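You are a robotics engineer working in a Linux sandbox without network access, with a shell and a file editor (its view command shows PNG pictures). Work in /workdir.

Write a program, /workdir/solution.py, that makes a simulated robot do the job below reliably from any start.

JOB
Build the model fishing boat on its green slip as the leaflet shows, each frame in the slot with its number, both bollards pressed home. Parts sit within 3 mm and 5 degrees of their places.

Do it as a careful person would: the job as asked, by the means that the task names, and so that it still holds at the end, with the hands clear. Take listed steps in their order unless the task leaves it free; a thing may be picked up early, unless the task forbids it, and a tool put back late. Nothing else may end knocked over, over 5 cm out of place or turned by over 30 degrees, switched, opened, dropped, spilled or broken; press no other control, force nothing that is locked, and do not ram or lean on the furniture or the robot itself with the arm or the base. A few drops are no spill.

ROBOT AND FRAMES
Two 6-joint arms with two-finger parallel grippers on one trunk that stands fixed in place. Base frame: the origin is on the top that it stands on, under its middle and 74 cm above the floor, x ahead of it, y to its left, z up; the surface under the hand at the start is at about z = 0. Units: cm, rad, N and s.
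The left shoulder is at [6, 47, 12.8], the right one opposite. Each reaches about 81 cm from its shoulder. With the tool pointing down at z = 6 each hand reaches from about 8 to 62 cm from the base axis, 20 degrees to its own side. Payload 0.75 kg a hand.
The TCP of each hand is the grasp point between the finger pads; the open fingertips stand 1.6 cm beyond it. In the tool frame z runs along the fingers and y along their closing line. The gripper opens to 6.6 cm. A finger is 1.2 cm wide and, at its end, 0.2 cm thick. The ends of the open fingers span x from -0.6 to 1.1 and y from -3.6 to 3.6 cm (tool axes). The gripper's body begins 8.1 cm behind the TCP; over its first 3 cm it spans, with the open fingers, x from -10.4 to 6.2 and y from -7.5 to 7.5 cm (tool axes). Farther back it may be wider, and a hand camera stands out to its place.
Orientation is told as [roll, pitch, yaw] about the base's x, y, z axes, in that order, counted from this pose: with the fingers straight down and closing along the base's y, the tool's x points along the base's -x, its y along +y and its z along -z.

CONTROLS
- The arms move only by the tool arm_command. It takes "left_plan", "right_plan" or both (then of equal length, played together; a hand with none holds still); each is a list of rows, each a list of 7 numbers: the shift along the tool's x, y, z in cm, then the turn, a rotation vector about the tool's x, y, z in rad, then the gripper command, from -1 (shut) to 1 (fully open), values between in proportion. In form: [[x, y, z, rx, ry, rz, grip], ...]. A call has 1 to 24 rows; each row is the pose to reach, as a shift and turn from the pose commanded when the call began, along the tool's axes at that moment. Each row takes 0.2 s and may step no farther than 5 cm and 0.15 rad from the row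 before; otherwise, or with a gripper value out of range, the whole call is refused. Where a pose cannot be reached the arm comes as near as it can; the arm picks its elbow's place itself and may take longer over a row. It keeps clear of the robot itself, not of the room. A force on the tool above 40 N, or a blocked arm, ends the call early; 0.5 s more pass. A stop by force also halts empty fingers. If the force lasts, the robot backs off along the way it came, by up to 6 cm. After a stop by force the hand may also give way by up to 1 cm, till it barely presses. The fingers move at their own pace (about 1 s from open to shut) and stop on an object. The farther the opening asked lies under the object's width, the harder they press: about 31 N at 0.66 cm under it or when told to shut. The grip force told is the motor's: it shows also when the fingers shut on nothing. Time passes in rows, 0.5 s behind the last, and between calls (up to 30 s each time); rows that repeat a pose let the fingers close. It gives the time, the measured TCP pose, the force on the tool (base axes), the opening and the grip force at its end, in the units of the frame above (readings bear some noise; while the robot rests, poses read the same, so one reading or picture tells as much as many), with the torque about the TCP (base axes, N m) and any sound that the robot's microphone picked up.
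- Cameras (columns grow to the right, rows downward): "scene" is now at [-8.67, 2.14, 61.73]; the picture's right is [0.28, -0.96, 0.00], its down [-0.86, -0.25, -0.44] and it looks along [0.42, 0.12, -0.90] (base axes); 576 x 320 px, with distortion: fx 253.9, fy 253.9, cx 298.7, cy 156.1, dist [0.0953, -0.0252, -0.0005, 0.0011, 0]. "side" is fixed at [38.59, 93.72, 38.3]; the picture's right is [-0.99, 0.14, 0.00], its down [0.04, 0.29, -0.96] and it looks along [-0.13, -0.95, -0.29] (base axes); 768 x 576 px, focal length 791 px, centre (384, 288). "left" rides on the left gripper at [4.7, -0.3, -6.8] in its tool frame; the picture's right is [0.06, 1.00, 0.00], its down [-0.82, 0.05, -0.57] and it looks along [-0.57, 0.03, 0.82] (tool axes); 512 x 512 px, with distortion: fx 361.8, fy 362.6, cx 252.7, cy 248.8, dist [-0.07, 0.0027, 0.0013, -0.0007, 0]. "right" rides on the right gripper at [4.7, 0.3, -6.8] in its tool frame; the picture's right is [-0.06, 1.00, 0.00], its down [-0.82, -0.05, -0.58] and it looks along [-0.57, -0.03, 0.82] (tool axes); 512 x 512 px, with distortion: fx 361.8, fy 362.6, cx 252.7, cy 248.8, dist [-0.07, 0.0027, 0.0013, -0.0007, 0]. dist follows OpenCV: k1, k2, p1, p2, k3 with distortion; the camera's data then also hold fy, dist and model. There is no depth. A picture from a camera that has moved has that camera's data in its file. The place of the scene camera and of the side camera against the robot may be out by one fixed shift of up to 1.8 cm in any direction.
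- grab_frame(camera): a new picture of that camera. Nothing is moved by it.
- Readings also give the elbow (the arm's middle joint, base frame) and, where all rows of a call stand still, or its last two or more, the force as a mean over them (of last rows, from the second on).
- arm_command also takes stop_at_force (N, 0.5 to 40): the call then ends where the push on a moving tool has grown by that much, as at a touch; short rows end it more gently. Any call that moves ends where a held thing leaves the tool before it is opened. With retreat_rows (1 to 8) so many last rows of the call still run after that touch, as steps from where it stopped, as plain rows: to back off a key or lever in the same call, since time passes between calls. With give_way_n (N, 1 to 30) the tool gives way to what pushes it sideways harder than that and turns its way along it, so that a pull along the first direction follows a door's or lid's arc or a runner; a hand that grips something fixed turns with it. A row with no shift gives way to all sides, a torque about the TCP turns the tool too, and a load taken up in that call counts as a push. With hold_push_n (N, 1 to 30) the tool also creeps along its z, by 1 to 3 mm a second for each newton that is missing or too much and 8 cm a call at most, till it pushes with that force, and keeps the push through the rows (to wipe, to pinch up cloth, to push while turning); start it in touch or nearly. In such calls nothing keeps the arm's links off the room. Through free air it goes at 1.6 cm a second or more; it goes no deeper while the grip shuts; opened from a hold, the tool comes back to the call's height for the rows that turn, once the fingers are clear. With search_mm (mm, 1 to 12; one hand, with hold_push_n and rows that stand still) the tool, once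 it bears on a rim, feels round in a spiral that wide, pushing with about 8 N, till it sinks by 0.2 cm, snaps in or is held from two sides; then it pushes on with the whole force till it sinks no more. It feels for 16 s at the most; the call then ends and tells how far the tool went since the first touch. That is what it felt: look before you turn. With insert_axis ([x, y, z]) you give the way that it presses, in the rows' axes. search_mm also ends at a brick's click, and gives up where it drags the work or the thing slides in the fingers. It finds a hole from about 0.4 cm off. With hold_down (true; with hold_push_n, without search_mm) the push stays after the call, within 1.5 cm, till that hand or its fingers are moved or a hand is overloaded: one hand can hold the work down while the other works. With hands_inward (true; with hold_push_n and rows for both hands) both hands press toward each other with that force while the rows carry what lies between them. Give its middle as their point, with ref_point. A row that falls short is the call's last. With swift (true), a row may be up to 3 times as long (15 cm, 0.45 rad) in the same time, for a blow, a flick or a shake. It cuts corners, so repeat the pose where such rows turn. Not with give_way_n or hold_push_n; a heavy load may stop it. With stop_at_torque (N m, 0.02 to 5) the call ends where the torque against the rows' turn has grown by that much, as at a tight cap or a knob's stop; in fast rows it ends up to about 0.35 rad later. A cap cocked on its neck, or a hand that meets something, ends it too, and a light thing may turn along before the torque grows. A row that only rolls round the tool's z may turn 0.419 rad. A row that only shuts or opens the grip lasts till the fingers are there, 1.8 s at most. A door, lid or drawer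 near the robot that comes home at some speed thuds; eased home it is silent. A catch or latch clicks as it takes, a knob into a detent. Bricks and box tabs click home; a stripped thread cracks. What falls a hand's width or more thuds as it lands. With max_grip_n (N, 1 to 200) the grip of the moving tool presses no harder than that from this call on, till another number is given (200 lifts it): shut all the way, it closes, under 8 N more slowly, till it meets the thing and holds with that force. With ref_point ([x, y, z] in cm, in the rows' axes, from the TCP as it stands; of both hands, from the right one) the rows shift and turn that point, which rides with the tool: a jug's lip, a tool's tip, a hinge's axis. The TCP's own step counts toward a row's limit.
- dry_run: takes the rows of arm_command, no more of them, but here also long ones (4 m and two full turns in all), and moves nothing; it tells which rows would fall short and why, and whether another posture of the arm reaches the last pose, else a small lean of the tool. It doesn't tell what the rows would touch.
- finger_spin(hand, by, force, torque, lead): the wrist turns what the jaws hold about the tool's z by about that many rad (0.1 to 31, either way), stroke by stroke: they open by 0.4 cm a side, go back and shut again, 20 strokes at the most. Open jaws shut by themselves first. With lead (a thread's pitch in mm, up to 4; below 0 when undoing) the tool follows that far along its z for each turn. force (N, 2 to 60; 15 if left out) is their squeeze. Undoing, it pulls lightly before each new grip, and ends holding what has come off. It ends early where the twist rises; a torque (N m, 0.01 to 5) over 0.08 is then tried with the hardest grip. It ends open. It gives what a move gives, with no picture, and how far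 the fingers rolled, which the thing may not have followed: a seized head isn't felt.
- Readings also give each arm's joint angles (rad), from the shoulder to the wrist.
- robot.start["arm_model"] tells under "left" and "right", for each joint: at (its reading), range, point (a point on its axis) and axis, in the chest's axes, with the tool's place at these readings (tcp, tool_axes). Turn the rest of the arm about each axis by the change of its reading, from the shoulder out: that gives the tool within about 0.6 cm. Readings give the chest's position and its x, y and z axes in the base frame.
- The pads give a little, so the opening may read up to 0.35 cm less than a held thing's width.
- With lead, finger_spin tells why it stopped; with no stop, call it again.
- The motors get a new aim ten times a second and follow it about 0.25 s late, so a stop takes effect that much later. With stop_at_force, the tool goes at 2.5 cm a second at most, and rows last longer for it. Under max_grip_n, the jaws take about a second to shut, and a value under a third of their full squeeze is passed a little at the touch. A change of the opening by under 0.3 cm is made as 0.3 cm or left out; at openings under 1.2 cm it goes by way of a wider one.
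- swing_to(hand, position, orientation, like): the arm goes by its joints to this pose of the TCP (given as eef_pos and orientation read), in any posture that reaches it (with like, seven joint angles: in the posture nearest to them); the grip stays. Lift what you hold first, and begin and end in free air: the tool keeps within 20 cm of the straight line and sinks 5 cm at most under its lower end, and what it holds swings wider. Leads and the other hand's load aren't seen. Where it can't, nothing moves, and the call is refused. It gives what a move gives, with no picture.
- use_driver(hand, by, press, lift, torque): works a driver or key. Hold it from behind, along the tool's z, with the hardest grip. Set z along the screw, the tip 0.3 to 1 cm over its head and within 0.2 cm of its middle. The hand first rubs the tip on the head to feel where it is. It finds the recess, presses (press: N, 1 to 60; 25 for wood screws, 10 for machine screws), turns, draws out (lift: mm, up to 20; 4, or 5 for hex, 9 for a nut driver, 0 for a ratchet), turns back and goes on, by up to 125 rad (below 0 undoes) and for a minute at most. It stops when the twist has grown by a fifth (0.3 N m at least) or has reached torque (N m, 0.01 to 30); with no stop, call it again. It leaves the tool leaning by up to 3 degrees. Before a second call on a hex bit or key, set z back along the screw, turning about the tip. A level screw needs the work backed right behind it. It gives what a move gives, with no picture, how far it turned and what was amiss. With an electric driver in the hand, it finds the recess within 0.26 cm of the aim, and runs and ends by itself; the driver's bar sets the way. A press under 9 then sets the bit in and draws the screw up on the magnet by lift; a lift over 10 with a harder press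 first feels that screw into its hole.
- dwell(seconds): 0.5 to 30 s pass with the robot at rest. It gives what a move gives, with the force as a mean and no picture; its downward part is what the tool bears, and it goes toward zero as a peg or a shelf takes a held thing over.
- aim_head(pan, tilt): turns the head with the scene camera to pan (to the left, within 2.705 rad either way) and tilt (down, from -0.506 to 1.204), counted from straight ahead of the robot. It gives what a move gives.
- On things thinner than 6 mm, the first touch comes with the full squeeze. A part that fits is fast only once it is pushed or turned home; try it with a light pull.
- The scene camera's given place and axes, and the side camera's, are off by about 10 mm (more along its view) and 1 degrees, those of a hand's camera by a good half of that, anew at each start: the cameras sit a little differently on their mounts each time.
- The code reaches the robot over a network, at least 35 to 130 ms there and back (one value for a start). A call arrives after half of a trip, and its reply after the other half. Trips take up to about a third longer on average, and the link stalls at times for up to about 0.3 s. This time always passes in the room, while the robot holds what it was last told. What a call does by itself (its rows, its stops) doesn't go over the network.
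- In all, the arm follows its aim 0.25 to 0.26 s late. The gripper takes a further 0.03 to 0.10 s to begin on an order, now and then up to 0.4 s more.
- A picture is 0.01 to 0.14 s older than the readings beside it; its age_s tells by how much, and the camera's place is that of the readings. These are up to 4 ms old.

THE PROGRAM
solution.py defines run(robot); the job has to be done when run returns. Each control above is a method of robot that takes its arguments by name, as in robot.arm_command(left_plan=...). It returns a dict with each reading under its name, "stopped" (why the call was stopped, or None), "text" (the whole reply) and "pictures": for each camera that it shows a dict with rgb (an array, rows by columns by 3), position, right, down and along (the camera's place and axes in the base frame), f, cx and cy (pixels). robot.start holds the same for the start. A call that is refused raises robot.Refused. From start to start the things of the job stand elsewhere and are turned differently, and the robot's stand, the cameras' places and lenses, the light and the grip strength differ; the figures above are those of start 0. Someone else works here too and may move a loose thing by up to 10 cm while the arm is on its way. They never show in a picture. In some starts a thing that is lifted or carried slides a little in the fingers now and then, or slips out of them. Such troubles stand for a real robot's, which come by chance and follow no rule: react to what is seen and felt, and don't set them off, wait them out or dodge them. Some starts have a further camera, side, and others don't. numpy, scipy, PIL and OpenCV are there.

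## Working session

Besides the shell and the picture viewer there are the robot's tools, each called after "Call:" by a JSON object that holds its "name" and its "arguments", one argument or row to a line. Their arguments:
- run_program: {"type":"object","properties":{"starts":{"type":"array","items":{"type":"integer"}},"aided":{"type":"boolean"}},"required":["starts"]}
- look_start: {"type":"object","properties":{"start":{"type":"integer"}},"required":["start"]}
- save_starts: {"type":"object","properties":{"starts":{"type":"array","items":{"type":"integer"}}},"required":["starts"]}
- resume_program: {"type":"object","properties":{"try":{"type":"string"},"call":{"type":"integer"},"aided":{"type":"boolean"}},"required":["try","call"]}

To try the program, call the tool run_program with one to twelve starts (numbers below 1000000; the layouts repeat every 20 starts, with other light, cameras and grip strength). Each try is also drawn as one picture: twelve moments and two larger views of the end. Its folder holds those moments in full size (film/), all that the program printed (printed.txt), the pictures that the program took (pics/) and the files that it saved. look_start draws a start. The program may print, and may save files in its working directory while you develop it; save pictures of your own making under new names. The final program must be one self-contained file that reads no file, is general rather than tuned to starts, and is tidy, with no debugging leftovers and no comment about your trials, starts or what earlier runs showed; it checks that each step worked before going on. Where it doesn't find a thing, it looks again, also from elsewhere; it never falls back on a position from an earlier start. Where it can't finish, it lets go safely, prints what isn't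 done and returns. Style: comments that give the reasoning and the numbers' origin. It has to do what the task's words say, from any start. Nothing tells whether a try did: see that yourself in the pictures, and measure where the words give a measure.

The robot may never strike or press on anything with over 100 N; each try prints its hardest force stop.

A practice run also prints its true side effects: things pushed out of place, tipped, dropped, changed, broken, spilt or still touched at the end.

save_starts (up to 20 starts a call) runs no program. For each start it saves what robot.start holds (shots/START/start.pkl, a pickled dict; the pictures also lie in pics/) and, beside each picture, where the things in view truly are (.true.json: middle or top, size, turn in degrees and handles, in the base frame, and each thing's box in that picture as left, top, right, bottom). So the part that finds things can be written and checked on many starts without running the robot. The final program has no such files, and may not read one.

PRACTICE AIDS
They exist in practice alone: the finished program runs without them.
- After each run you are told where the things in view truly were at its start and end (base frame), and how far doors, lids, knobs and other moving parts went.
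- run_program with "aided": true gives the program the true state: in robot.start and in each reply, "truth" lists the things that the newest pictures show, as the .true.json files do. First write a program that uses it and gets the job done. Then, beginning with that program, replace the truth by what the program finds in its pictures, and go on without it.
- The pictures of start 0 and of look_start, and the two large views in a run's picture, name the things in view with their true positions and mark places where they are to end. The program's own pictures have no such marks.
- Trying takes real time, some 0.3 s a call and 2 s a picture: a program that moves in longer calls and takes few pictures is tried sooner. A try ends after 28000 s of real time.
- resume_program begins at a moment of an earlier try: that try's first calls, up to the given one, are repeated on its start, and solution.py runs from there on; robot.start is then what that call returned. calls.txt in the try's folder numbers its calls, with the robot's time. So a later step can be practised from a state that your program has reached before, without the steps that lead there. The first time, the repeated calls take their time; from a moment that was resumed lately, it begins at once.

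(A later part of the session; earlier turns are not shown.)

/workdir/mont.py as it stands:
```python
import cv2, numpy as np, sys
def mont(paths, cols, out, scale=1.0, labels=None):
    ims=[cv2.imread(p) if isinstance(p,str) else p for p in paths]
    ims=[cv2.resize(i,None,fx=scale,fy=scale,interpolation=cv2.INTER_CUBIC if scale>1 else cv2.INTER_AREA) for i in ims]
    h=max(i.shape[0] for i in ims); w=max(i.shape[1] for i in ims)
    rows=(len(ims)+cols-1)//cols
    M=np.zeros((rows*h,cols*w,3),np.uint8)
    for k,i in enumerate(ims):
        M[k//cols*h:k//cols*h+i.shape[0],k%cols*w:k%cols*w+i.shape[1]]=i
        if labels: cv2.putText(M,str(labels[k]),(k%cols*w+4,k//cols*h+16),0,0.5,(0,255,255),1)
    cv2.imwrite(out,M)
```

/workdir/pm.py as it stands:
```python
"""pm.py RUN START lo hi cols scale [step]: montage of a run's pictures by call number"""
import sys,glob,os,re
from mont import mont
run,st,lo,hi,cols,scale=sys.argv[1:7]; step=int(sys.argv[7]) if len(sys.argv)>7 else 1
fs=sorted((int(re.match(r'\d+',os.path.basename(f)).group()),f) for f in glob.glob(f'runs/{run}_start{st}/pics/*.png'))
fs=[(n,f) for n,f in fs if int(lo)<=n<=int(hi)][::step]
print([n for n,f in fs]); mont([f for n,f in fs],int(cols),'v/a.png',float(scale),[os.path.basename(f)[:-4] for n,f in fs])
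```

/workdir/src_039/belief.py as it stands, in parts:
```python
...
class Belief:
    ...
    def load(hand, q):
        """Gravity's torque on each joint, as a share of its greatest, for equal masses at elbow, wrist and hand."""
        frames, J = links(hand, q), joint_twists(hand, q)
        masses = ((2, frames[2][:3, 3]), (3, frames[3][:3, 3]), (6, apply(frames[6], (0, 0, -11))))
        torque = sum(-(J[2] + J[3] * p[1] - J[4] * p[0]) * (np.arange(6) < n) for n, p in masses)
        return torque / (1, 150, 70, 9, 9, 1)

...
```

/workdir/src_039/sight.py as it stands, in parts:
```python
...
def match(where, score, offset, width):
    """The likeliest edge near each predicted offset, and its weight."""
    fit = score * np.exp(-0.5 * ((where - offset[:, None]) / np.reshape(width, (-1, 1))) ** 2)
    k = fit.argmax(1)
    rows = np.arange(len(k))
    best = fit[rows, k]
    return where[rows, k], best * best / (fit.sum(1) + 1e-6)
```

```bash
cd /workdir && awk '/^plan deck/{p=1} /^DONE deck|^FAILED deck/{print; p=0} p' runs/038_start122/printed.txt | cut -c1-220 | head -90
```

```text
plan deck right 0.68 put 0.33 [ 0.  -4.6  1. ] [ 0.  0. -1.] [1. 0. 0.]
  [185 r deck] jump 1.9 boat:0.54/723
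  [186 r deck] jump 0.7 boat:0.54/664
at grasp [ 0.6 -0.2 -0. ] mm [ 0.5  0.3 -0.1] deg
width 4.33 22.6
  [187 r deck] jump 0.5 deck:0.76/676 boat:0.67/468
in hand [-0.7  0.1  0.3] mm [ 0.1 -0.2 -0.1] deg
  [188 r deck] jump 0.5 deck:0.67/671 boat:1.00/6
  [189 l deck] jump 0.5 deck:0.79/631 right finger +:0.51/45 right finger -:0.11/38 boat:0.60/192
  sway 0.86
  [190 l deck] jump 0.3 deck:0.88/821 right finger +:0.51/41 right finger -:0.16/70 boat:0.41/499
  sway 0.74
  [191 l deck] jump 0.1 deck:0.85/819 right finger -:0.06/65 boat:0.48/294
  sway 0.51
  [192 r deck] jump 0.2 deck:0.69/680
  [193 l deck] jump 0.2 deck:0.81/787 right finger -:0.45/66 boat:0.52/288
      off [[-0.8, 0.2, -0.2], [-1.8, 0.2, 0.4]] [-1.4, -1.0, -2.5] grip [-0.2  0.3 -2.6] mm [ 0.8  0.8 -0.1] deg
  [194 r deck] jump 0.3 deck:0.71/679
  [195 l deck] jump 0.3 deck:0.82/795 right finger -:0.51/68 boat:0.54/271
      off [[-0.2, -0.5, -0.4], [-0.8, -0.5, 0.6]] [2.5, 4.0, -0.7] grip [-0.2  0.2 -3. ] mm [ 0.8  0.6 -0.1] deg
      sink 0.67
  [196 l deck] jump 0.1 deck:0.84/786 right finger -:0.49/63 boat:0.58/248
      off [[0.6, 0.7, 14.2], [-0.1, 0.7, 14.1]] [-2.6, -4.2, 6.2] grip [-0.3  0.2 -3. ] mm [ 1.1  0.7 -0.1] deg
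  [197 r deck] jump 0.1 deck:0.69/675
  [198 l deck] jump 0.1 deck:0.80/812 right finger -:0.49/73 boat:0.49/351
  [199 r deck] jump 0.1 deck:0.68/680
  [200 l deck] jump 0.2 deck:0.82/787 right finger -:0.50/68 boat:0.55/257
      off [[-0.0, -0.0, -1.2], [-0.1, -0.0, -0.5]] [-0.6, -1.8, -1.5] grip [-0.3  0.2 -2.9] mm [ 0.9  0.7 -0. ] deg
      sink 0.53
  [201 l deck] jump 0.1 deck:0.84/790 right finger -:0.50/64 boat:0.59/237
      off [[0.5, 0.1, 14.2], [1.0, 0.1, 14.1]] [-0.8, -2.4, 7.7] grip [-0.4  0.2 -2.8] mm [ 1.1  0.9 -0.1] deg
  [202 r deck] jump 0.1 deck:0.67/679
  [203 l deck] jump 0.2 deck:0.84/814 right finger -:0.51/72 boat:0.50/308
  [204 r deck] jump 0.0 deck:0.67/683
  [205 l deck] jump 0.0 deck:0.82/778 right finger -:0.55/66 boat:0.58/242
      off [[0.4, 0.2, 0.1], [0.2, 0.2, -0.2]] [0.5, 1.6, -1.7] grip [-0.3  0.2 -2.7] mm [ 0.9  0.9 -0.1] deg
      sink 0.74
  [206 l deck] jump 0.1 deck:0.83/787 right finger -:0.49/67 boat:0.59/231
      off [[1.4, 1.1, 14.3], [1.2, 1.1, 13.8]] [-1.1, -3.5, 4.3] grip [-0.3  0.3 -2.6] mm [ 1.6  1.  -0.1] deg
  [207 r deck] jump 0.1 deck:0.68/681
  [208 l deck] jump 0.1 deck:0.82/812 right finger -:0.46/74 boat:0.47/310
  [209 r deck] jump 0.1 deck:0.67/681
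  [210 l deck] jump 0.2 deck:0.82/781 right finger -:0.49/68 boat:0.55/263
      off [[0.3, 0.8, 0.0], [-0.1, 0.8, 0.1]] [1.1, 1.6, -0.3] grip [-0.3  0.4 -2.4] mm [ 1.4  0.9 -0.1] deg
      sink 0.68
  [211 l deck] jump 0.1 deck:0.83/777 right finger -:0.52/65 boat:0.59/248
      off [[0.3, 2.2, 14.5], [-0.0, 2.2, 14.2]] [-2.1, -3.9, 4.9] grip [-0.4  0.3 -2.4] mm [ 1.6  1.1 -0.3] deg
  [212 r deck] jump 0.4 deck:0.68/676
  [213 l deck] jump 0.1 deck:0.82/801 right finger -:0.47/73 boat:0.53/308
  [214 r deck] jump 0.0 deck:0.70/680
  [215 l deck] jump 0.1 deck:0.80/787 right finger -:0.51/69 boat:0.55/275
      off [[0.3, -0.3, 0.8], [0.0, -0.3, -1.6]] [-1.1, -2.1, 0.1] grip [-0.3  0.3 -2.3] mm [ 1.4  0.9 -0.1] deg
      sink 0.59
  [216 l deck] jump 0.1 deck:0.82/772 right finger -:0.53/60 boat:0.61/225
      off [[-0.8, -0.4, 5.8], [-1.1, -0.4, 7.5]] [-5.1, -8.0, -3.0] grip [-0.4  0.3 -2.3] mm [ 1.5  1.2 -0.4] deg
      sink 0.97
  [217 l deck] jump 0.0 deck:0.81/758 right finger -:0.53/58 boat:0.59/196
      off [[-0.2, -0.7, 0.3], [-0.7, -0.7, 0.1]] [2.8, 5.0, 10.2] grip [-0.6  0.4 -2.3] mm [ 1.5  1.2 -0.5] deg
  [218 l deck] jump 0.1 boat:0.60/212
  [219 r deck] jump 1.0 
seated deck [-1.2 -0.6  0.4] mm [-0.1 -1.9  0.1] deg [0.032 0.026 0.038 0.002 0.004 0.002]
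DONE deck [0. 0.] cpu 251
```

```bash
cd /workdir && python pm.py 039 153 520 760 8 0.42 2
```

```text
[522, 533, 537, 542, 553, 558, 565, 571, 579, 584, 590, 594, 600, 605, 612, 618, 622, 628, 632, 638, 644, 648, 659, 666, 677, 681, 687, 690, 696, 704, 708, 713, 716, 719, 726, 732, 739, 742, 755, 760]
```

View /workdir/v/a.png

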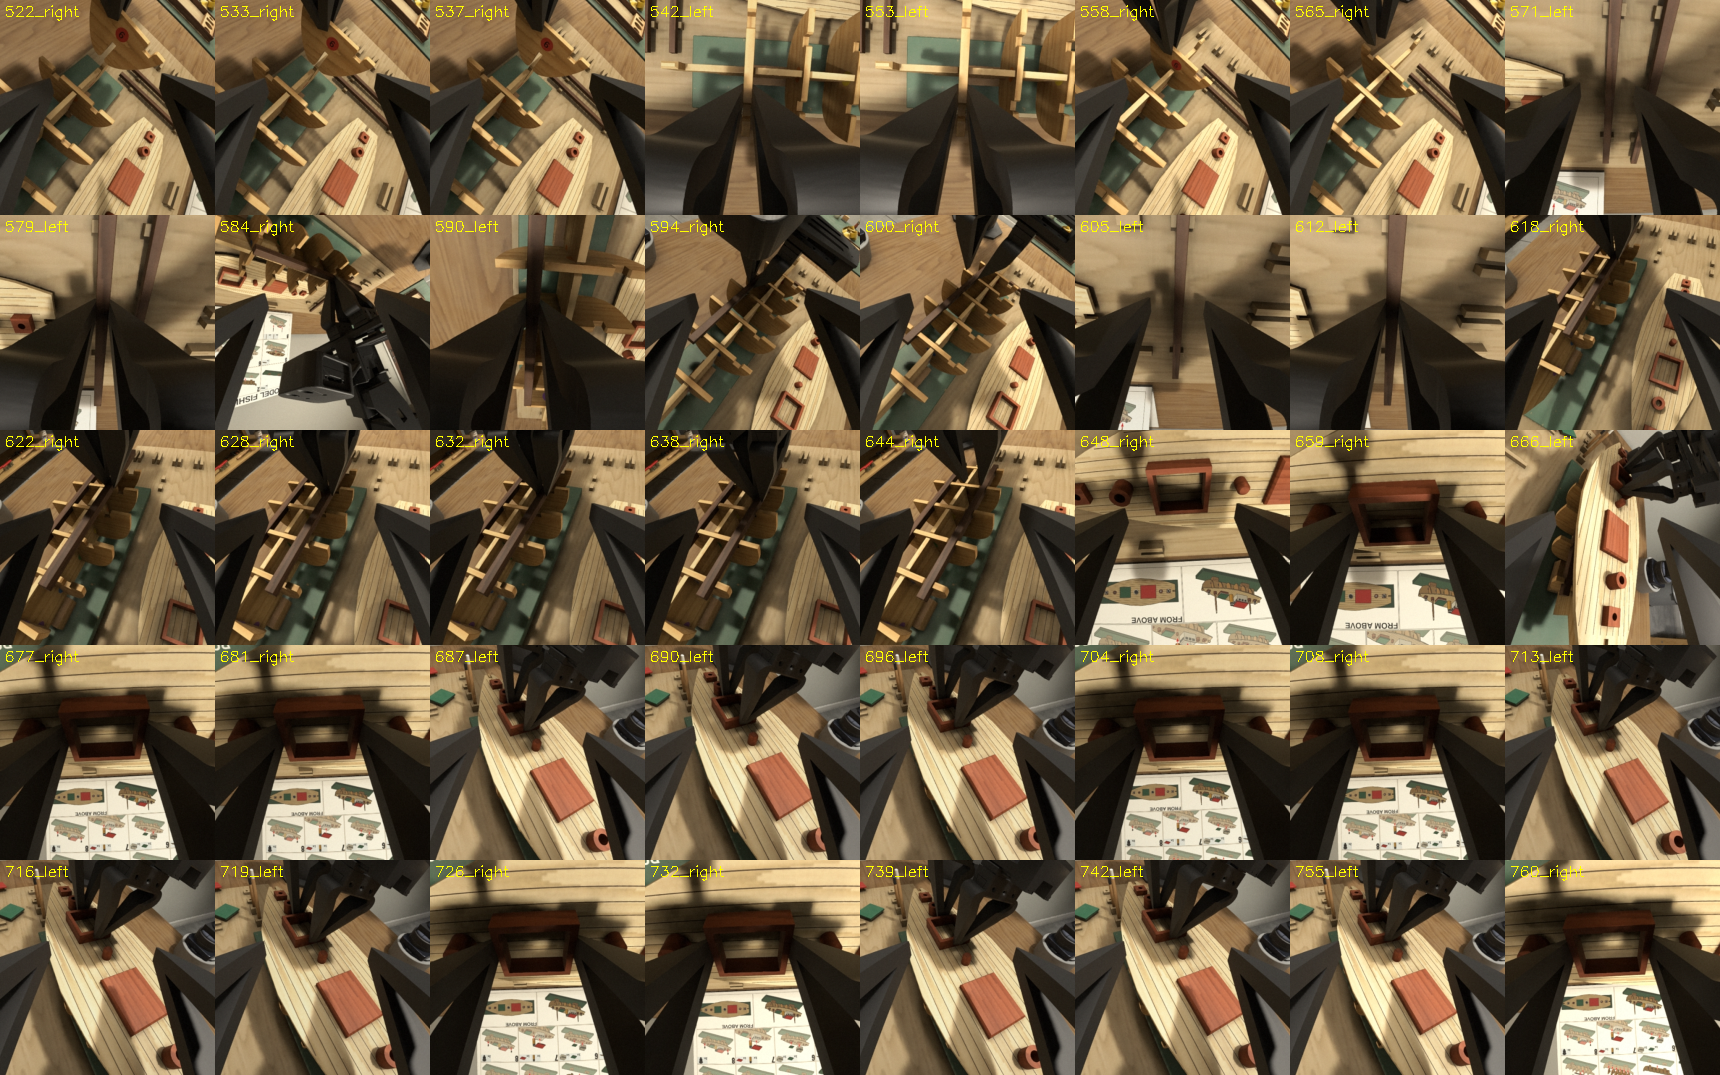

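```bash
cd /workdir && for f in runs/038_*/printed.txt; do for m in "tall mast" "short mast"; do echo "== $(basename $(dirname $f)) $m: $(awk -v m="$m" '$0~"^plan "m{p=1} $0~"^(DONE|FAILED) "m{p=0} p&&/sway|sink|feel|off/{ if($1=="off"){gsub(/[\[\],]/,""); printf "(%s %s %s) ",$2,$3,$4} else if($1=="feel") printf "FEEL "; else if($1=="sway") printf "sway%s ",$2; else printf "v "}' $f | cut -c1-260)"; done; done
```

```text
== 038_start121 tall mast: sway0.52 sway0.50 (-0.1 -0.3 0.6) v (-2.1 -0.5 13.3) FEEL (-0.7 0.2 -1.3) v (-0.6 0.0 -1.4) 
== 038_start121 short mast: sway0.58 sway0.51 sway0.42 (0.6 0.5 -0.6) (-0.4 0.5 0.9) (0.5 -0.3 1.4) v (0.3 -0.2 11.1) v (0.2 -0.1 8.2) v (0.4 -0.7 -0.2) 
== 038_start122 tall mast: sway1.10 sway0.60 sway0.58 (0.5 0.2 0.2) v (-0.1 0.1 9.9) v (-0.1 0.6 -0.2) 
== 038_start122 short mast: sway0.58 sway0.53 sway0.50 (0.1 -0.3 0.1) v (0.2 -0.1 9.3) v (0.1 0.0 0.2) 
== 038_start123 tall mast: sway0.55 sway0.49 (0.1 -1.0 -0.8) (-0.1 0.4 0.1) v (0.4 -0.4 9.2) v (-0.3 0.3 -0.2) 
== 038_start123 short mast: sway0.52 sway0.46 (0.0 -1.1 -0.0) (1.6 -0.4 0.5) (0.2 -0.1 0.7) v (0.0 -0.1 11.8) v (-0.2 0.2 8.0) v (-0.3 -0.2 0.1) 
== 038_start125 tall mast: sway0.64 sway0.41 (-0.1 1.2 0.4) (-0.1 -0.2 0.3) v (-0.8 -0.0 12.0) v (-0.6 0.0 4.9) v (0.1 0.5 -0.4) 
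== 038_start125 short mast: sway0.54 sway0.46 (0.3 -0.6 -0.5) (0.0 -0.1 1.3) v (-0.6 3.2 13.8) FEEL (-0.3 4.3 1.1) v (0.3 1.5 1.1) 
== 038_start126 tall mast: sway0.63 sway0.47 (0.5 0.6 -1.1) (0.0 0.1 0.2) v (-0.1 0.1 8.2) v (-0.3 0.1 -0.6) 
== 038_start126 short mast: sway0.41 (0.8 -1.8 0.7) (-0.1 -0.3 0.5) v (0.0 0.1 9.1) v (0.0 0.6 -0.2) 
== 038_start128 tall mast: sway0.57 sway0.47 (-0.6 -0.2 0.1) (0.1 -0.1 -0.1) v (0.2 0.2 10.1) v (-0.2 0.1 -0.0) 
== 038_start128 short mast: sway0.57 sway0.48 (-0.5 7.0 0.5) (0.2 -6.4 -0.8) (0.0 -0.1 0.6) v (-0.6 0.6 7.5) v (-0.3 0.0 -1.6) 
== 038_start129 tall mast: sway1.02 sway0.57 sway0.46 (0.3 -0.4 -1.2) v (-0.3 0.2 10.8) v (-1.1 1.2 -0.2) 
== 038_start129 short mast: sway0.62 sway0.46 (0.4 -0.2 0.0) v (0.4 -0.0 8.5) v (0.5 0.1 -0.1) 
== 038_start130 tall mast: sway0.56 sway0.53 sway0.54 (3.6 -0.5 1.7) (-1.8 -0.3 0.1) (-0.3 0.5 -0.2) v (0.3 0.0 8.4) v (-0.3 0.3 -0.4) 
== 038_start130 short mast: sway0.51 sway0.43 (0.2 1.0 -0.1) (-0.4 1.7 -5.0) (0.3 0.3 -0.2) v (0.7 -1.9 13.8) FEEL (0.3 -2.6 13.7) (0.4 0.4 6.9) v (0.3 1.7 13.1) FEEL (0.5 -1.2 0.0) v (0.2 -0.7 -0.0) 
== 038_start132 tall mast: sway0.53 sway0.52 sway0.51 (0.2 -0.2 -0.4) v (-0.2 -0.1 10.2) v (-0.1 -0.1 -0.6) 
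== 038_start132 short mast: sway0.58 sway0.50 sway0.46 (-0.1 -0.2 0.4) v (-0.0 0.1 11.2) v (-0.1 0.4 9.4) v (-0.3 0.2 -0.4) 
== 038_start135 tall mast: sway0.54 sway0.51 sway0.49 (-0.4 0.2 -0.5) v (-0.5 -0.3 11.6) v (0.4 -2.3 6.0) v (-0.3 -1.6 0.2) 
== 038_start135 short mast: sway0.48 (0.2 -0.1 0.9) v (0.1 0.2 9.6) v (-0.3 2.4 0.3) 
== 038_start138 tall mast: sway0.63 sway0.53 sway0.50 (0.5 0.1 -0.4) v (-0.0 -0.2 7.7) v (-0.1 0.3 -0.3) 
== 038_start138 short mast: sway0.59 sway0.54 sway0.43 (0.6 -1.7 -0.8) (0.4 -0.7 -0.5) (0.5 -0.3 1.2) v (-0.1 -0.4 8.6) v (-0.4 0.3 -0.0) 
== 038_start139 tall mast: sway1.16 sway1.04 sway0.56 (-0.2 0.1 -0.3) v (0.0 0.1 10.7) v (-0.3 0.2 -0.5) 
== 038_start139 short mast: sway0.51 sway0.45 (0.0 -0.1 2.5) v (-2.2 0.9 10.5) v (-0.5 0.0 -0.3) 
```

```bash
cd /workdir && sed -n 398,436p runs/038_start123/printed.txt | cut -c1-260; cat src/sight.py
```

```text
DONE stringer 2 [0.03 0.  ] cpu 149
CHECKPOINT stringer2 call 506
plan deck right 0.63 put 0.32 [ 0.  -4.6  1. ] [ 0.  0. -1.] [-1.  0.  0.]
  [161 r deck] jump 0.8 
  [162 r deck] jump 0.7 
at grasp [-0.1  0.2  0.3] mm [-0.5 -0.4  0.3] deg
width 4.34 22.9
  [163 r deck] jump 0.3 deck:0.86/657
in hand [-0.1 -0.1  0.3] mm [-0.5 -0.4  0.2] deg
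STOP [ 1.05 -0.    1.67  0.06  1.46  1.08] [0.78 0.34 1.44 0.07 1.39 0.8 ] ['t: 909.4', "right joints allow a turn about the tool's z of: [2.269, -3.84]", 'stopped in row 4 (right hand): the held thing left the tool; the commanded pose is now the measured one'

deck: the right arm stopped short: stopped in row 4 (right hand): the held thing left the tool; the commanded pose is now the measured one
RECOVER deck
CHECKPOINT trouble1 call 520
The deck has left the fingers.
  [164 r deck] jump 0.8 boat:0.87/1451
  [165 r deck] jump 1.1 boat:0.81/1110
      deck edge 0.93/552 merit 0.84 [0. 0. 1.] [13.8 -0.5  2.5]
      deck edge 0.98/261 merit 0.75 [ 0.  0. -1.] [13.7 -0.5  1.4]
      deck edge 0.96/262 merit 0.74 [ 0.  0. -1.] [13.8 -0.7  1.3]
      deck edge 0.52/261 merit 0.42 [ 0.  0. -1.] [14.1 -3.8  2.1]
      deck edge 0.33/332 merit 0.25 [0. 0. 1.] [13.9  0.8  2.1]
  [166 r deck] jump 0.7 boat:0.83/1118
      deck edge 0.96/339 merit 0.76 [ 0.  0. -1.] [13.7 -0.5  1.3]
      deck edge 0.86/682 merit 0.80 [0. 0. 1.] [13.8 -0.5  2.5]
      deck edge 0.70/332 merit 0.56 [ 0.  0. -1.] [13.8 -1.1  1.2]
      deck edge 0.45/280 merit 0.36 [ 0.  0. -1.] [13.6  2.7  1.8]
      deck edge 0.31/452 merit 0.23 [0. 0. 1.] [14.1  0.2  1.6]
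      deck edge 0.92/683 merit 0.85 [0. 0. 1.] [13.8 -0.5  2.6]
  [167 r deck] jump 1.3 boat:0.78/1268
      rival 0.85 [  0.81 496.  ] 1.56 [13.8 -0.5  2.7] [0.01 0.   1.  ]
      rival 0.76 [  0.78 241.  ] 1.29 [13.8 -0.5  1.3] [-0.01  0.   -1.  ]
      rival 0.36 [  0.14 223.  ] 0.0 [13.6  2.5  1.8] [-0.03 -0.12 -0.99]
found deck 1.56 [13.8 -0.5  2.7] [0.01 0.   1.  ]
plan deck right 0.97 put 0.54 [ 0.  -4.6  1. ] [ 0.  0. -1.] [1. 0. 0.]
  [168 r deck] jump 1.0 boat:0.46/706
  [169 r deck] jump 0.3 boat:0.39/641
at grasp [-0.7 -0.2 -1.3] mm [ 0.3  0.1 -0.1] deg
width 4.34 22.6
import cv2
from mesh import *

# ---- Comparing shapes with pictures ----
# Colours are compared by their logarithms, so that a step across an edge is the same in any light.

THIRD = np.full(3, 1 / 3, np.float32)


class Picture:
    """A camera's picture with its lens, and the camera's pose as the robot tells it."""

    def __init__(self, data):
        self.rgb = data['rgb']
        self.soft = cv2.GaussianBlur(self.rgb.astype(np.float32), (0, 0), 0.7)
        self.logs = {}
        self.f = np.array([data['f'], data.get('fy', data['f'])])
        self.c = np.array([data['cx'], data['cy']])
        self.dist = np.array(data.get('dist', np.zeros(5)), float)
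        self.size = np.array(self.rgb.shape[1::-1])
        self.told = pose(data['position'], Rot.from_matrix(
            np.column_stack([data['right'], data['down'], data['along']])).as_matrix())
        self.span = np.abs(self.rays(np.array([[0, 0], self.size]))[:, :2]).max(0)

    def project(self, Q):
        """The pixels of points in the camera's frame, by OpenCV's lens model."""
        depth = Q[..., 2].clip(1e-3)
        x, y = Q[..., 0] / depth, Q[..., 1] / depth
        k1, k2, p1, p2, k3 = self.dist.tolist()
        r2 = (x * x + y * y).clip(max=3)
        s = 1 + r2 * (k1 + r2 * (k2 + r2 * k3))
        return np.stack([x * s + 2 * p1 * x * y + p2 * (r2 + 2 * x * x),
                         y * s + 2 * p2 * x * y + p1 * (r2 + 2 * y * y)], -1) * self.f + self.c

    def blurred(self, scale):
        """The log colours, blurred to about this many pixels."""
        if scale not in self.logs:
            self.logs[scale] = np.log(cv2.GaussianBlur(self.soft, (0, 0), 0.45 * scale) + DARK)
        return self.logs[scale]

    def rays(self, uv):
        """The points at depth 1 that these pixels show."""
        flat = (np.asarray(uv, float).reshape(-1, 1, 2) - self.c) / self.f
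        return np.insert(cv2.undistortPoints(flat, np.eye(3), self.dist)[:, 0], 2, 1, axis=1)


class View:
    """Bodies (a name, a mesh and a pose each) as one camera sees them: the faces turned to it, and the edges."""

    def __init__(self, picture, camera, bodies):
        self.picture, self.camera = picture, camera
        to_camera = inv(camera)
        self.names, tris, paints, ups, owners, edges, owner = [], [], [], [], [], [], []
        self.walls = np.array([[1, 0, picture.span[0]], [-1, 0, picture.span[0]],
                               [0, 1, picture.span[1]], [0, -1, picture.span[1]]])
        self.walls /= np.linalg.norm(self.walls, axis=1, keepdims=True)
        for name, mesh, T in bodies:
            C = to_camera @ T
            if (self.walls @ apply(C, mesh.centre)).min() < -mesh.radius:
                continue
            V = apply(C, mesh.V)
            front = ((mesh.N @ C[:3, :3].T) * V[mesh.F[:, 0]]).sum(1) < 0
            a, b = front[mesh.E[:, 2]], front[mesh.E[:, 3]]
            E = mesh.E[(a != b) | (a & b & mesh.sharp), :2]
            tris.append(V[mesh.F[front]])
            paints.append(mesh.paint[front])
            ups.append(mesh.N[front] @ T[2, :3])
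            owners.append(np.full(front.sum(), len(self.names)))
            edges.append(V[E])
            owner.append(np.full(len(E), len(self.names)))
            self.names.append(name)
        tris = np.concatenate(tris)
        keep = (tris @ self.walls.T).max(1).min(1) > 0
        self.tris = tris[keep]
        self.paint, self.up, self.tri_owner = (np.concatenate(x)[keep] for x in (paints, ups, owners))
        self.edges, self.edge_owner = np.concatenate(edges), np.concatenate(owner)
        a, b, c = self.tris.transpose(1, 0, 2)
        self.sides = np.stack([np.cross(b, a), np.cross(c, b), np.cross(a, c)], 1)
        self.volume = (self.sides[:, 0] * c).sum(1)
        flat = self.tris[..., :2] / self.tris[..., 2:].clip(1e-3)
        self.lo, self.hi = flat.min(1).astype(np.float32), flat.max(1).astype(np.float32)

    def cast(self, rays, shifts=(0,), margin=0.0):
        """Depth and face of the first hit of each ray, for each of a few small shifts of the rays."""
        x, y = rays[:, :1].astype(np.float32), rays[:, 1:2].astype(np.float32)
        lo, hi = self.lo - np.float32(margin), self.hi + np.float32(margin)
        i, f = np.nonzero((x > lo[:, 0]) & (x < hi[:, 0]) & (y > lo[:, 1]) & (y < hi[:, 1]))
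        out = []
        for shift in shifts:
            w = np.einsum('nij,nj->ni', self.sides[f], (rays + shift)[i])
            hit = w.min(1) >= 0
            z = self.volume[f[hit]] / w[hit].sum(1).clip(1e-12)
            order = np.argsort(-z)
            depth, face = np.full(len(rays), 1e3), np.full(len(rays), -1)
            depth[i[hit][order]], face[i[hit][order]] = z[order], f[hit][order]
            out.append((depth, face))
        return out

    def shade(self, face):
        """The log colours of faces; the light comes mostly from above."""
        return LOG_COLOUR[self.paint[face]] + np.log(0.5 + 0.5 * self.up[face].clip(-0.4, 1))[:, None]

    def sample_of(self, owners, gap):
        """At most some 300 samples of these bodies."""
        S = self.sample(4, gap, owners)
        return pick(S, slice(None, None, len(S['P']) // 300 + 1))

    def sample(self, spacing, gap=2.0, owners=None):
        """Points on the visible edges, about spacing pixels apart, as a table with one row for each.

        It tells the point (P), its pixel (uv), the edge's normal there, the step in colour to expect between gap
        pixels on either side, its body (owner), and how far the edge moves for a motion of that body (twist)."""
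        pic = self.picture
        A, B = self.edges[:, 0], self.edges[:, 1]
        da, db = A @ self.walls.T - 0.02, B @ self.walls.T - 0.02
        cut = da / np.where(da == db, 1, da - db)
        t0, t1 = np.where(da < 0, cut, 0).max(1), np.where(db < 0, cut, 1).min(1)
        wanted = True if owners is None else np.isin(self.edge_owner, owners)
        e = np.flatnonzero(wanted & (t1 > t0) & ~((da < 0) & (db < 0)).any(1))
        A, B, t0, t1 = A[e], B[e], t0[e], t1[e]
        P0, P1 = A + (B - A) * t0[:, None], A + (B - A) * t1[:, None]
        length = np.linalg.norm(P0[:, :2] / P0[:, 2:] - P1[:, :2] / P1[:, 2:], axis=1) * pic.f[0]
        count = np.diff(np.round(np.r_[0, np.cumsum(length / spacing)])).astype(int)
        k = np.repeat(np.arange(len(e)), count)
        s = (np.arange(len(k)) - (np.cumsum(count) - count)[k] + 0.5) / count[k]
        s = s * P0[k, 2] / (s * P0[k, 2] + (1 - s) * P1[k, 2])
        t = t0[k] + (t1 - t0)[k] * s
        along = (B - A)[k]
        Q = A[k] + along * t[:, None]
        uv = pic.project(Q)
        ok = (uv > 4).all(1) & (uv < pic.size - 5).all(1) & (Q[:, 2] > 1.5)
        k, along, Q, uv = k[ok], along[ok], Q[ok], uv[ok]
        motion = np.stack([pic.project(Q + 1e-3 * axis) - uv for axis in np.eye(3)], 2) * 1e3
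        normal = np.einsum('nij,nj->ni', motion, along)[:, ::-1] * (1, -1)
        normal /= np.linalg.norm(normal, axis=1, keepdims=True).clip(1e-9)
        step = np.insert(normal * gap / pic.f, 2, 0, axis=1)
        (depth, _), (z0, f0), (z1, f1) = self.cast(Q / Q[:, 2:], (0, -step, step), 1.25 * gap / pic.f[0])
        owner = self.edge_owner[e[k]]
        hidden = depth < Q[:, 2] - 0.04
        for z, f in ((z0, f0), (z1, f1)):
            hidden |= (z < Q[:, 2] - 0.6) & (self.tri_owner[f] != owner)
        unknown = (f0 < 0) | (f1 < 0) | (self.paint[f0] == PAINT['unknown']) | (self.paint[f1] == PAINT['unknown'])
        expect = np.where(unknown[:, None], 0, self.shade(f1) - self.shade(f0))
        blank = ~unknown & (np.abs(expect).max(1) < 0.03) & (np.abs(z1 - z0) < 0.4) & (np.abs(self.up[f0]) > 0.9)
        # Between two dark things, gloss decides which looks lighter.
        dark = np.r_[np.isin(self.paint, (PAINT['robot'], PAINT['black'])), False]
        blank |= dark[f0] & dark[f1]
        ok = ~hidden & ~blank
        pull = np.einsum('nij,ni->nj', motion, normal) @ self.camera[:3, :3].T
        P = apply(self.camera, Q)
        return dict(uv=uv[ok], normal=normal[ok], expect=expect[ok], owner=owner[ok], P=P[ok], unknown=unknown[ok],
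                    twist=np.hstack([pull, np.cross(P, pull)])[ok])


def likeness(step, expect, unknown):
    """How well a step in log colour across an edge agrees with the step that the model expects."""
    light, want_light = step @ THIRD, expect @ THIRD
    tint, want_tint = step - light[..., None], expect - want_light[..., None]
    tinted = np.linalg.norm(want_tint, axis=-1)
    by_tint = np.einsum('...c,...c', tint, 2.0 * want_tint / tinted.clip(0.2)[..., None])
    by_tint = np.where(unknown, np.sqrt(np.einsum('...c,...c', tint, tint)), by_tint)
    trust = ((np.abs(want_light) - 0.1) / 0.4).clip(0, 1)
    by_light = np.maximum(light * (np.sign(want_light) * (0.7 + 0.3 * trust)), np.abs(light) * (0.7 * (1 - trust)))
    return (by_tint + by_light * (1 - 0.6 * (tinted / 0.4).clip(0, 1))).clip(0)


def agreement(picture, camera, S, twists, scale):
    """Share of the sampled edges that the picture shows, for each of many motions of the samples."""
    centre = S['P'].mean(0)
    turn = Rot.from_rotvec(twists[:, 3:]).as_matrix()
    shift = centre + twists[:, :3] + np.cross(twists[:, 3:], centre) - camera[:3, 3]
    Q = (S['P'] - centre) @ (turn.transpose(0, 2, 1) @ camera[:3, :3]) + (shift @ camera[:3, :3])[:, None]
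    uv = picture.project(Q.astype(np.float32)).astype(np.float32)
    across = (S['normal'] * scale).astype(np.float32)
    a, b = (cv2.remap(picture.blurred(scale), uv + k * across, None, cv2.INTER_LINEAR, borderMode=cv2.BORDER_REPLICATE)
            for k in (-1, 1))
    expect = S['expect'].astype(np.float32)
    s = likeness(b - a, expect, S['unknown'])
    full = 0.1 + 0.3 * np.linalg.norm(expect, axis=1)
    return (s / (s + full)) @ full / full.sum()


def search(picture, camera, samples, spread, rng, count=600):
    """The motion spread @ u (u about standard normal) that lays the samples best on the picture's edges.

    samples(scale) gives the edge samples for a blur of that many pixels; the blur shrinks with the swarm."""
    S = samples(2)
    if len(S['P']) < 6:
        return np.zeros(spread.shape[1])
    pixels = np.linalg.svd(S['twist'] @ spread / np.sqrt(len(S['P'])), full_matrices=False)
    size, ways = pixels[1], pixels[2]
    swarm = rng.standard_normal((2 * count, len(size))) * 1.3
    swarm[0] = 0
    for scale in (8, 6, 4, 3, 2, 1.5):
        if scale > max(size[0], 2):
            continue
        S = max(samples(scale), S, key=lambda one: len(one['P']) >= 6)
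        score = agreement(picture, camera, S, swarm @ ways @ spread.T, scale) - 0.002 * (swarm ** 2).sum(1)
        best = swarm[np.argsort(-score)[:count // 20]]
        swarm = np.repeat(best, 20, axis=0)
        jitter = rng.standard_normal(swarm.shape) * np.minimum(0.4 * scale / size.clip(1e-6), 0.5)
        jitter[::20] = 0
        swarm += jitter
    return best[0] @ ways


def pick(S, keep):
    """Some rows of a table of samples."""
    return {key: value[keep] for key, value in S.items()}


def edge_profiles(picture, S, reach):
    """How much the picture looks like each sample's edge at each offset along its normal."""
    d = np.arange(-reach - 2, reach + 3, dtype=np.float32)
    n = S['normal'].astype(np.float32)
    line = S['uv'].astype(np.float32)[:, None] + n[:, None] * d[:, None]
    side = (n[:, ::-1] * np.float32((1.5, -1.5)))[:, None]
    I = sum(cv2.remap(picture.soft, line + k * side, None, cv2.INTER_LINEAR, borderMode=cv2.BORDER_REPLICATE)
            for k in (-1, 0, 1)) / 3
    level = (I[:, 4:] + I[:, :-4]) / 2 + DARK
    G = (I[:, 3:-1] - I[:, 1:-3]) / level
    strength = likeness(G, S['expect'][:, None], S['unknown'][:, None])
    raw = strength * level.mean(2)
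    mid, before, after = raw[:, 1:-1], raw[:, :-2], raw[:, 2:]
    peak = (mid > before) & (mid >= after)
    where = d[3:-3] + 0.5 * (before - after) / np.minimum(before + after - 2 * mid, -1e-6) * peak
    s = strength[:, 1:-1]
    return where, np.where(peak, s * s / (s * s + 0.08 ** 2), 0)


def match(where, score, offset, width):
    """The likeliest edge near each predicted offset, and its weight."""
    fit = score * np.exp(-0.5 * ((where - offset[:, None]) / np.reshape(width, (-1, 1))) ** 2)
    k = fit.argmax(1)
    rows = np.arange(len(k))
    best = fit[rows, k]
    return where[rows, k], best * best / (fit.sum(1) + 1e-6)
```

```bash
cd /workdir && python - <<'E'
import json,glob,re,os,numpy as np
fs=sorted((int(re.match(r'\d+',os.path.basename(f)).group()),f) for f in glob.glob('runs/039_start157/pics/*.json'))
for n,f in fs:
    if 55<n<100:
        d=json.load(open(f)); print(os.path.basename(f),np.round(d['position'],1))
E
sed -n 60,90p runs/039_start157/calls.txt | tr '\n' ';'
```

```text
056_right.json [ 22.6 -22.7  17.4]
059_right.json [ 37.2 -31.4  16.8]
064_left.json [51.   7.1 18.6]
066_left.json [51.3  6.2 17.3]
081_left.json [40.3 19.  28.5]
083_left.json [37.2  7.  32.7]
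086_left.json [37.5 13.4 35.4]
088_left.json [45.3  7.8 30.4]
091_left.json [49.6 12.2 29.9]
093_left.json [38.6 22.2 24.7]
096_left.json [38.4 28.2 17.1]
098_left.json [45.5  2.3 35.8]
60 137.4 s swing_to;61 138.2 s swing_to;62 140.4 s arm_command;63 145.9 s arm_command;64 145.9 s grab_frame;65 149.1 s arm_command;66 149.1 s grab_frame;67 155.9 s arm_command;68 156.0 s grab_frame;69 163.2 s arm_command;70 163.2 s grab_frame;71 169.3 s arm_command;72 169.3 s grab_frame;73 178.1 s arm_command;74 178.2 s grab_frame;75 184.9 s arm_command;76 184.9 s grab_frame;77 192.3 s arm_command;78 192.3 s grab_frame;79 200.6 s arm_command;80 206.2 s arm_command;81 207.1 s arm_command;82 207.2 s grab_frame;83 216.5 s arm_command;84 217.5 s arm_command;85 221.5 s arm_command;86 221.5 s grab_frame;87 227.4 s arm_command;88 227.5 s grab_frame;89 236.0 s arm_command;90 236.1 s grab_frame;
```

```bash
cd /workdir && python - <<'E'
import json,glob,re,os,numpy as np
fs=sorted((int(re.match(r'\d+',os.path.basename(f)).group()),f) for f in glob.glob('runs/039_start147/pics/*.json'))
print(' '.join('%s%s'%(os.path.basename(f)[:-5],np.round(json.load(open(f))['position']).astype(int).tolist()) for n,f in fs if 1130<n<1260))
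E
```

```text
1132_right[24, -14, 36] 1135_right[10, -27, 13] 1137_right[12, -26, 15] 1139_right[14, -30, 16] 1141_right[27, -19, 34] 1143_right[34, -12, 35] 1145_left[44, 37, 33] 1147_right[44, -56, 35] 1151_right[50, -10, 33] 1153_right[27, 14, 30] 1157_right[52, -4, 32] 1159_left[34, 45, 33] 1161_left[34, 43, 16] 1163_left[26, 32, 15] 1167_left[29, 39, 12] 1169_left[28, 39, 11] 1181_right[23, -27, 21] 1184_left[26, 40, 22] 1188_left[26, 40, 12] 1190_left[25, 39, 10] 1201_right[32, -31, 21] 1204_left[36, 39, 16] 1208_left[26, 39, 12] 1210_left[25, 39, 11] 1220_right[28, -28, 22] 1223_left[35, 44, 15] 1228_left[26, 39, 12] 1230_left[25, 39, 10] 1240_right[21, -27, 25] 1243_left[26, 41, 25] 1247_left[23, 39, 11] 1249_left[23, 39, 10] 1259_right[21, -28, 22]
```

```bash
cd /workdir && python pm.py 039 147 1159 1190 4 0.8
```

```text
[1159, 1161, 1163, 1167, 1169, 1181, 1184, 1188, 1190]
```

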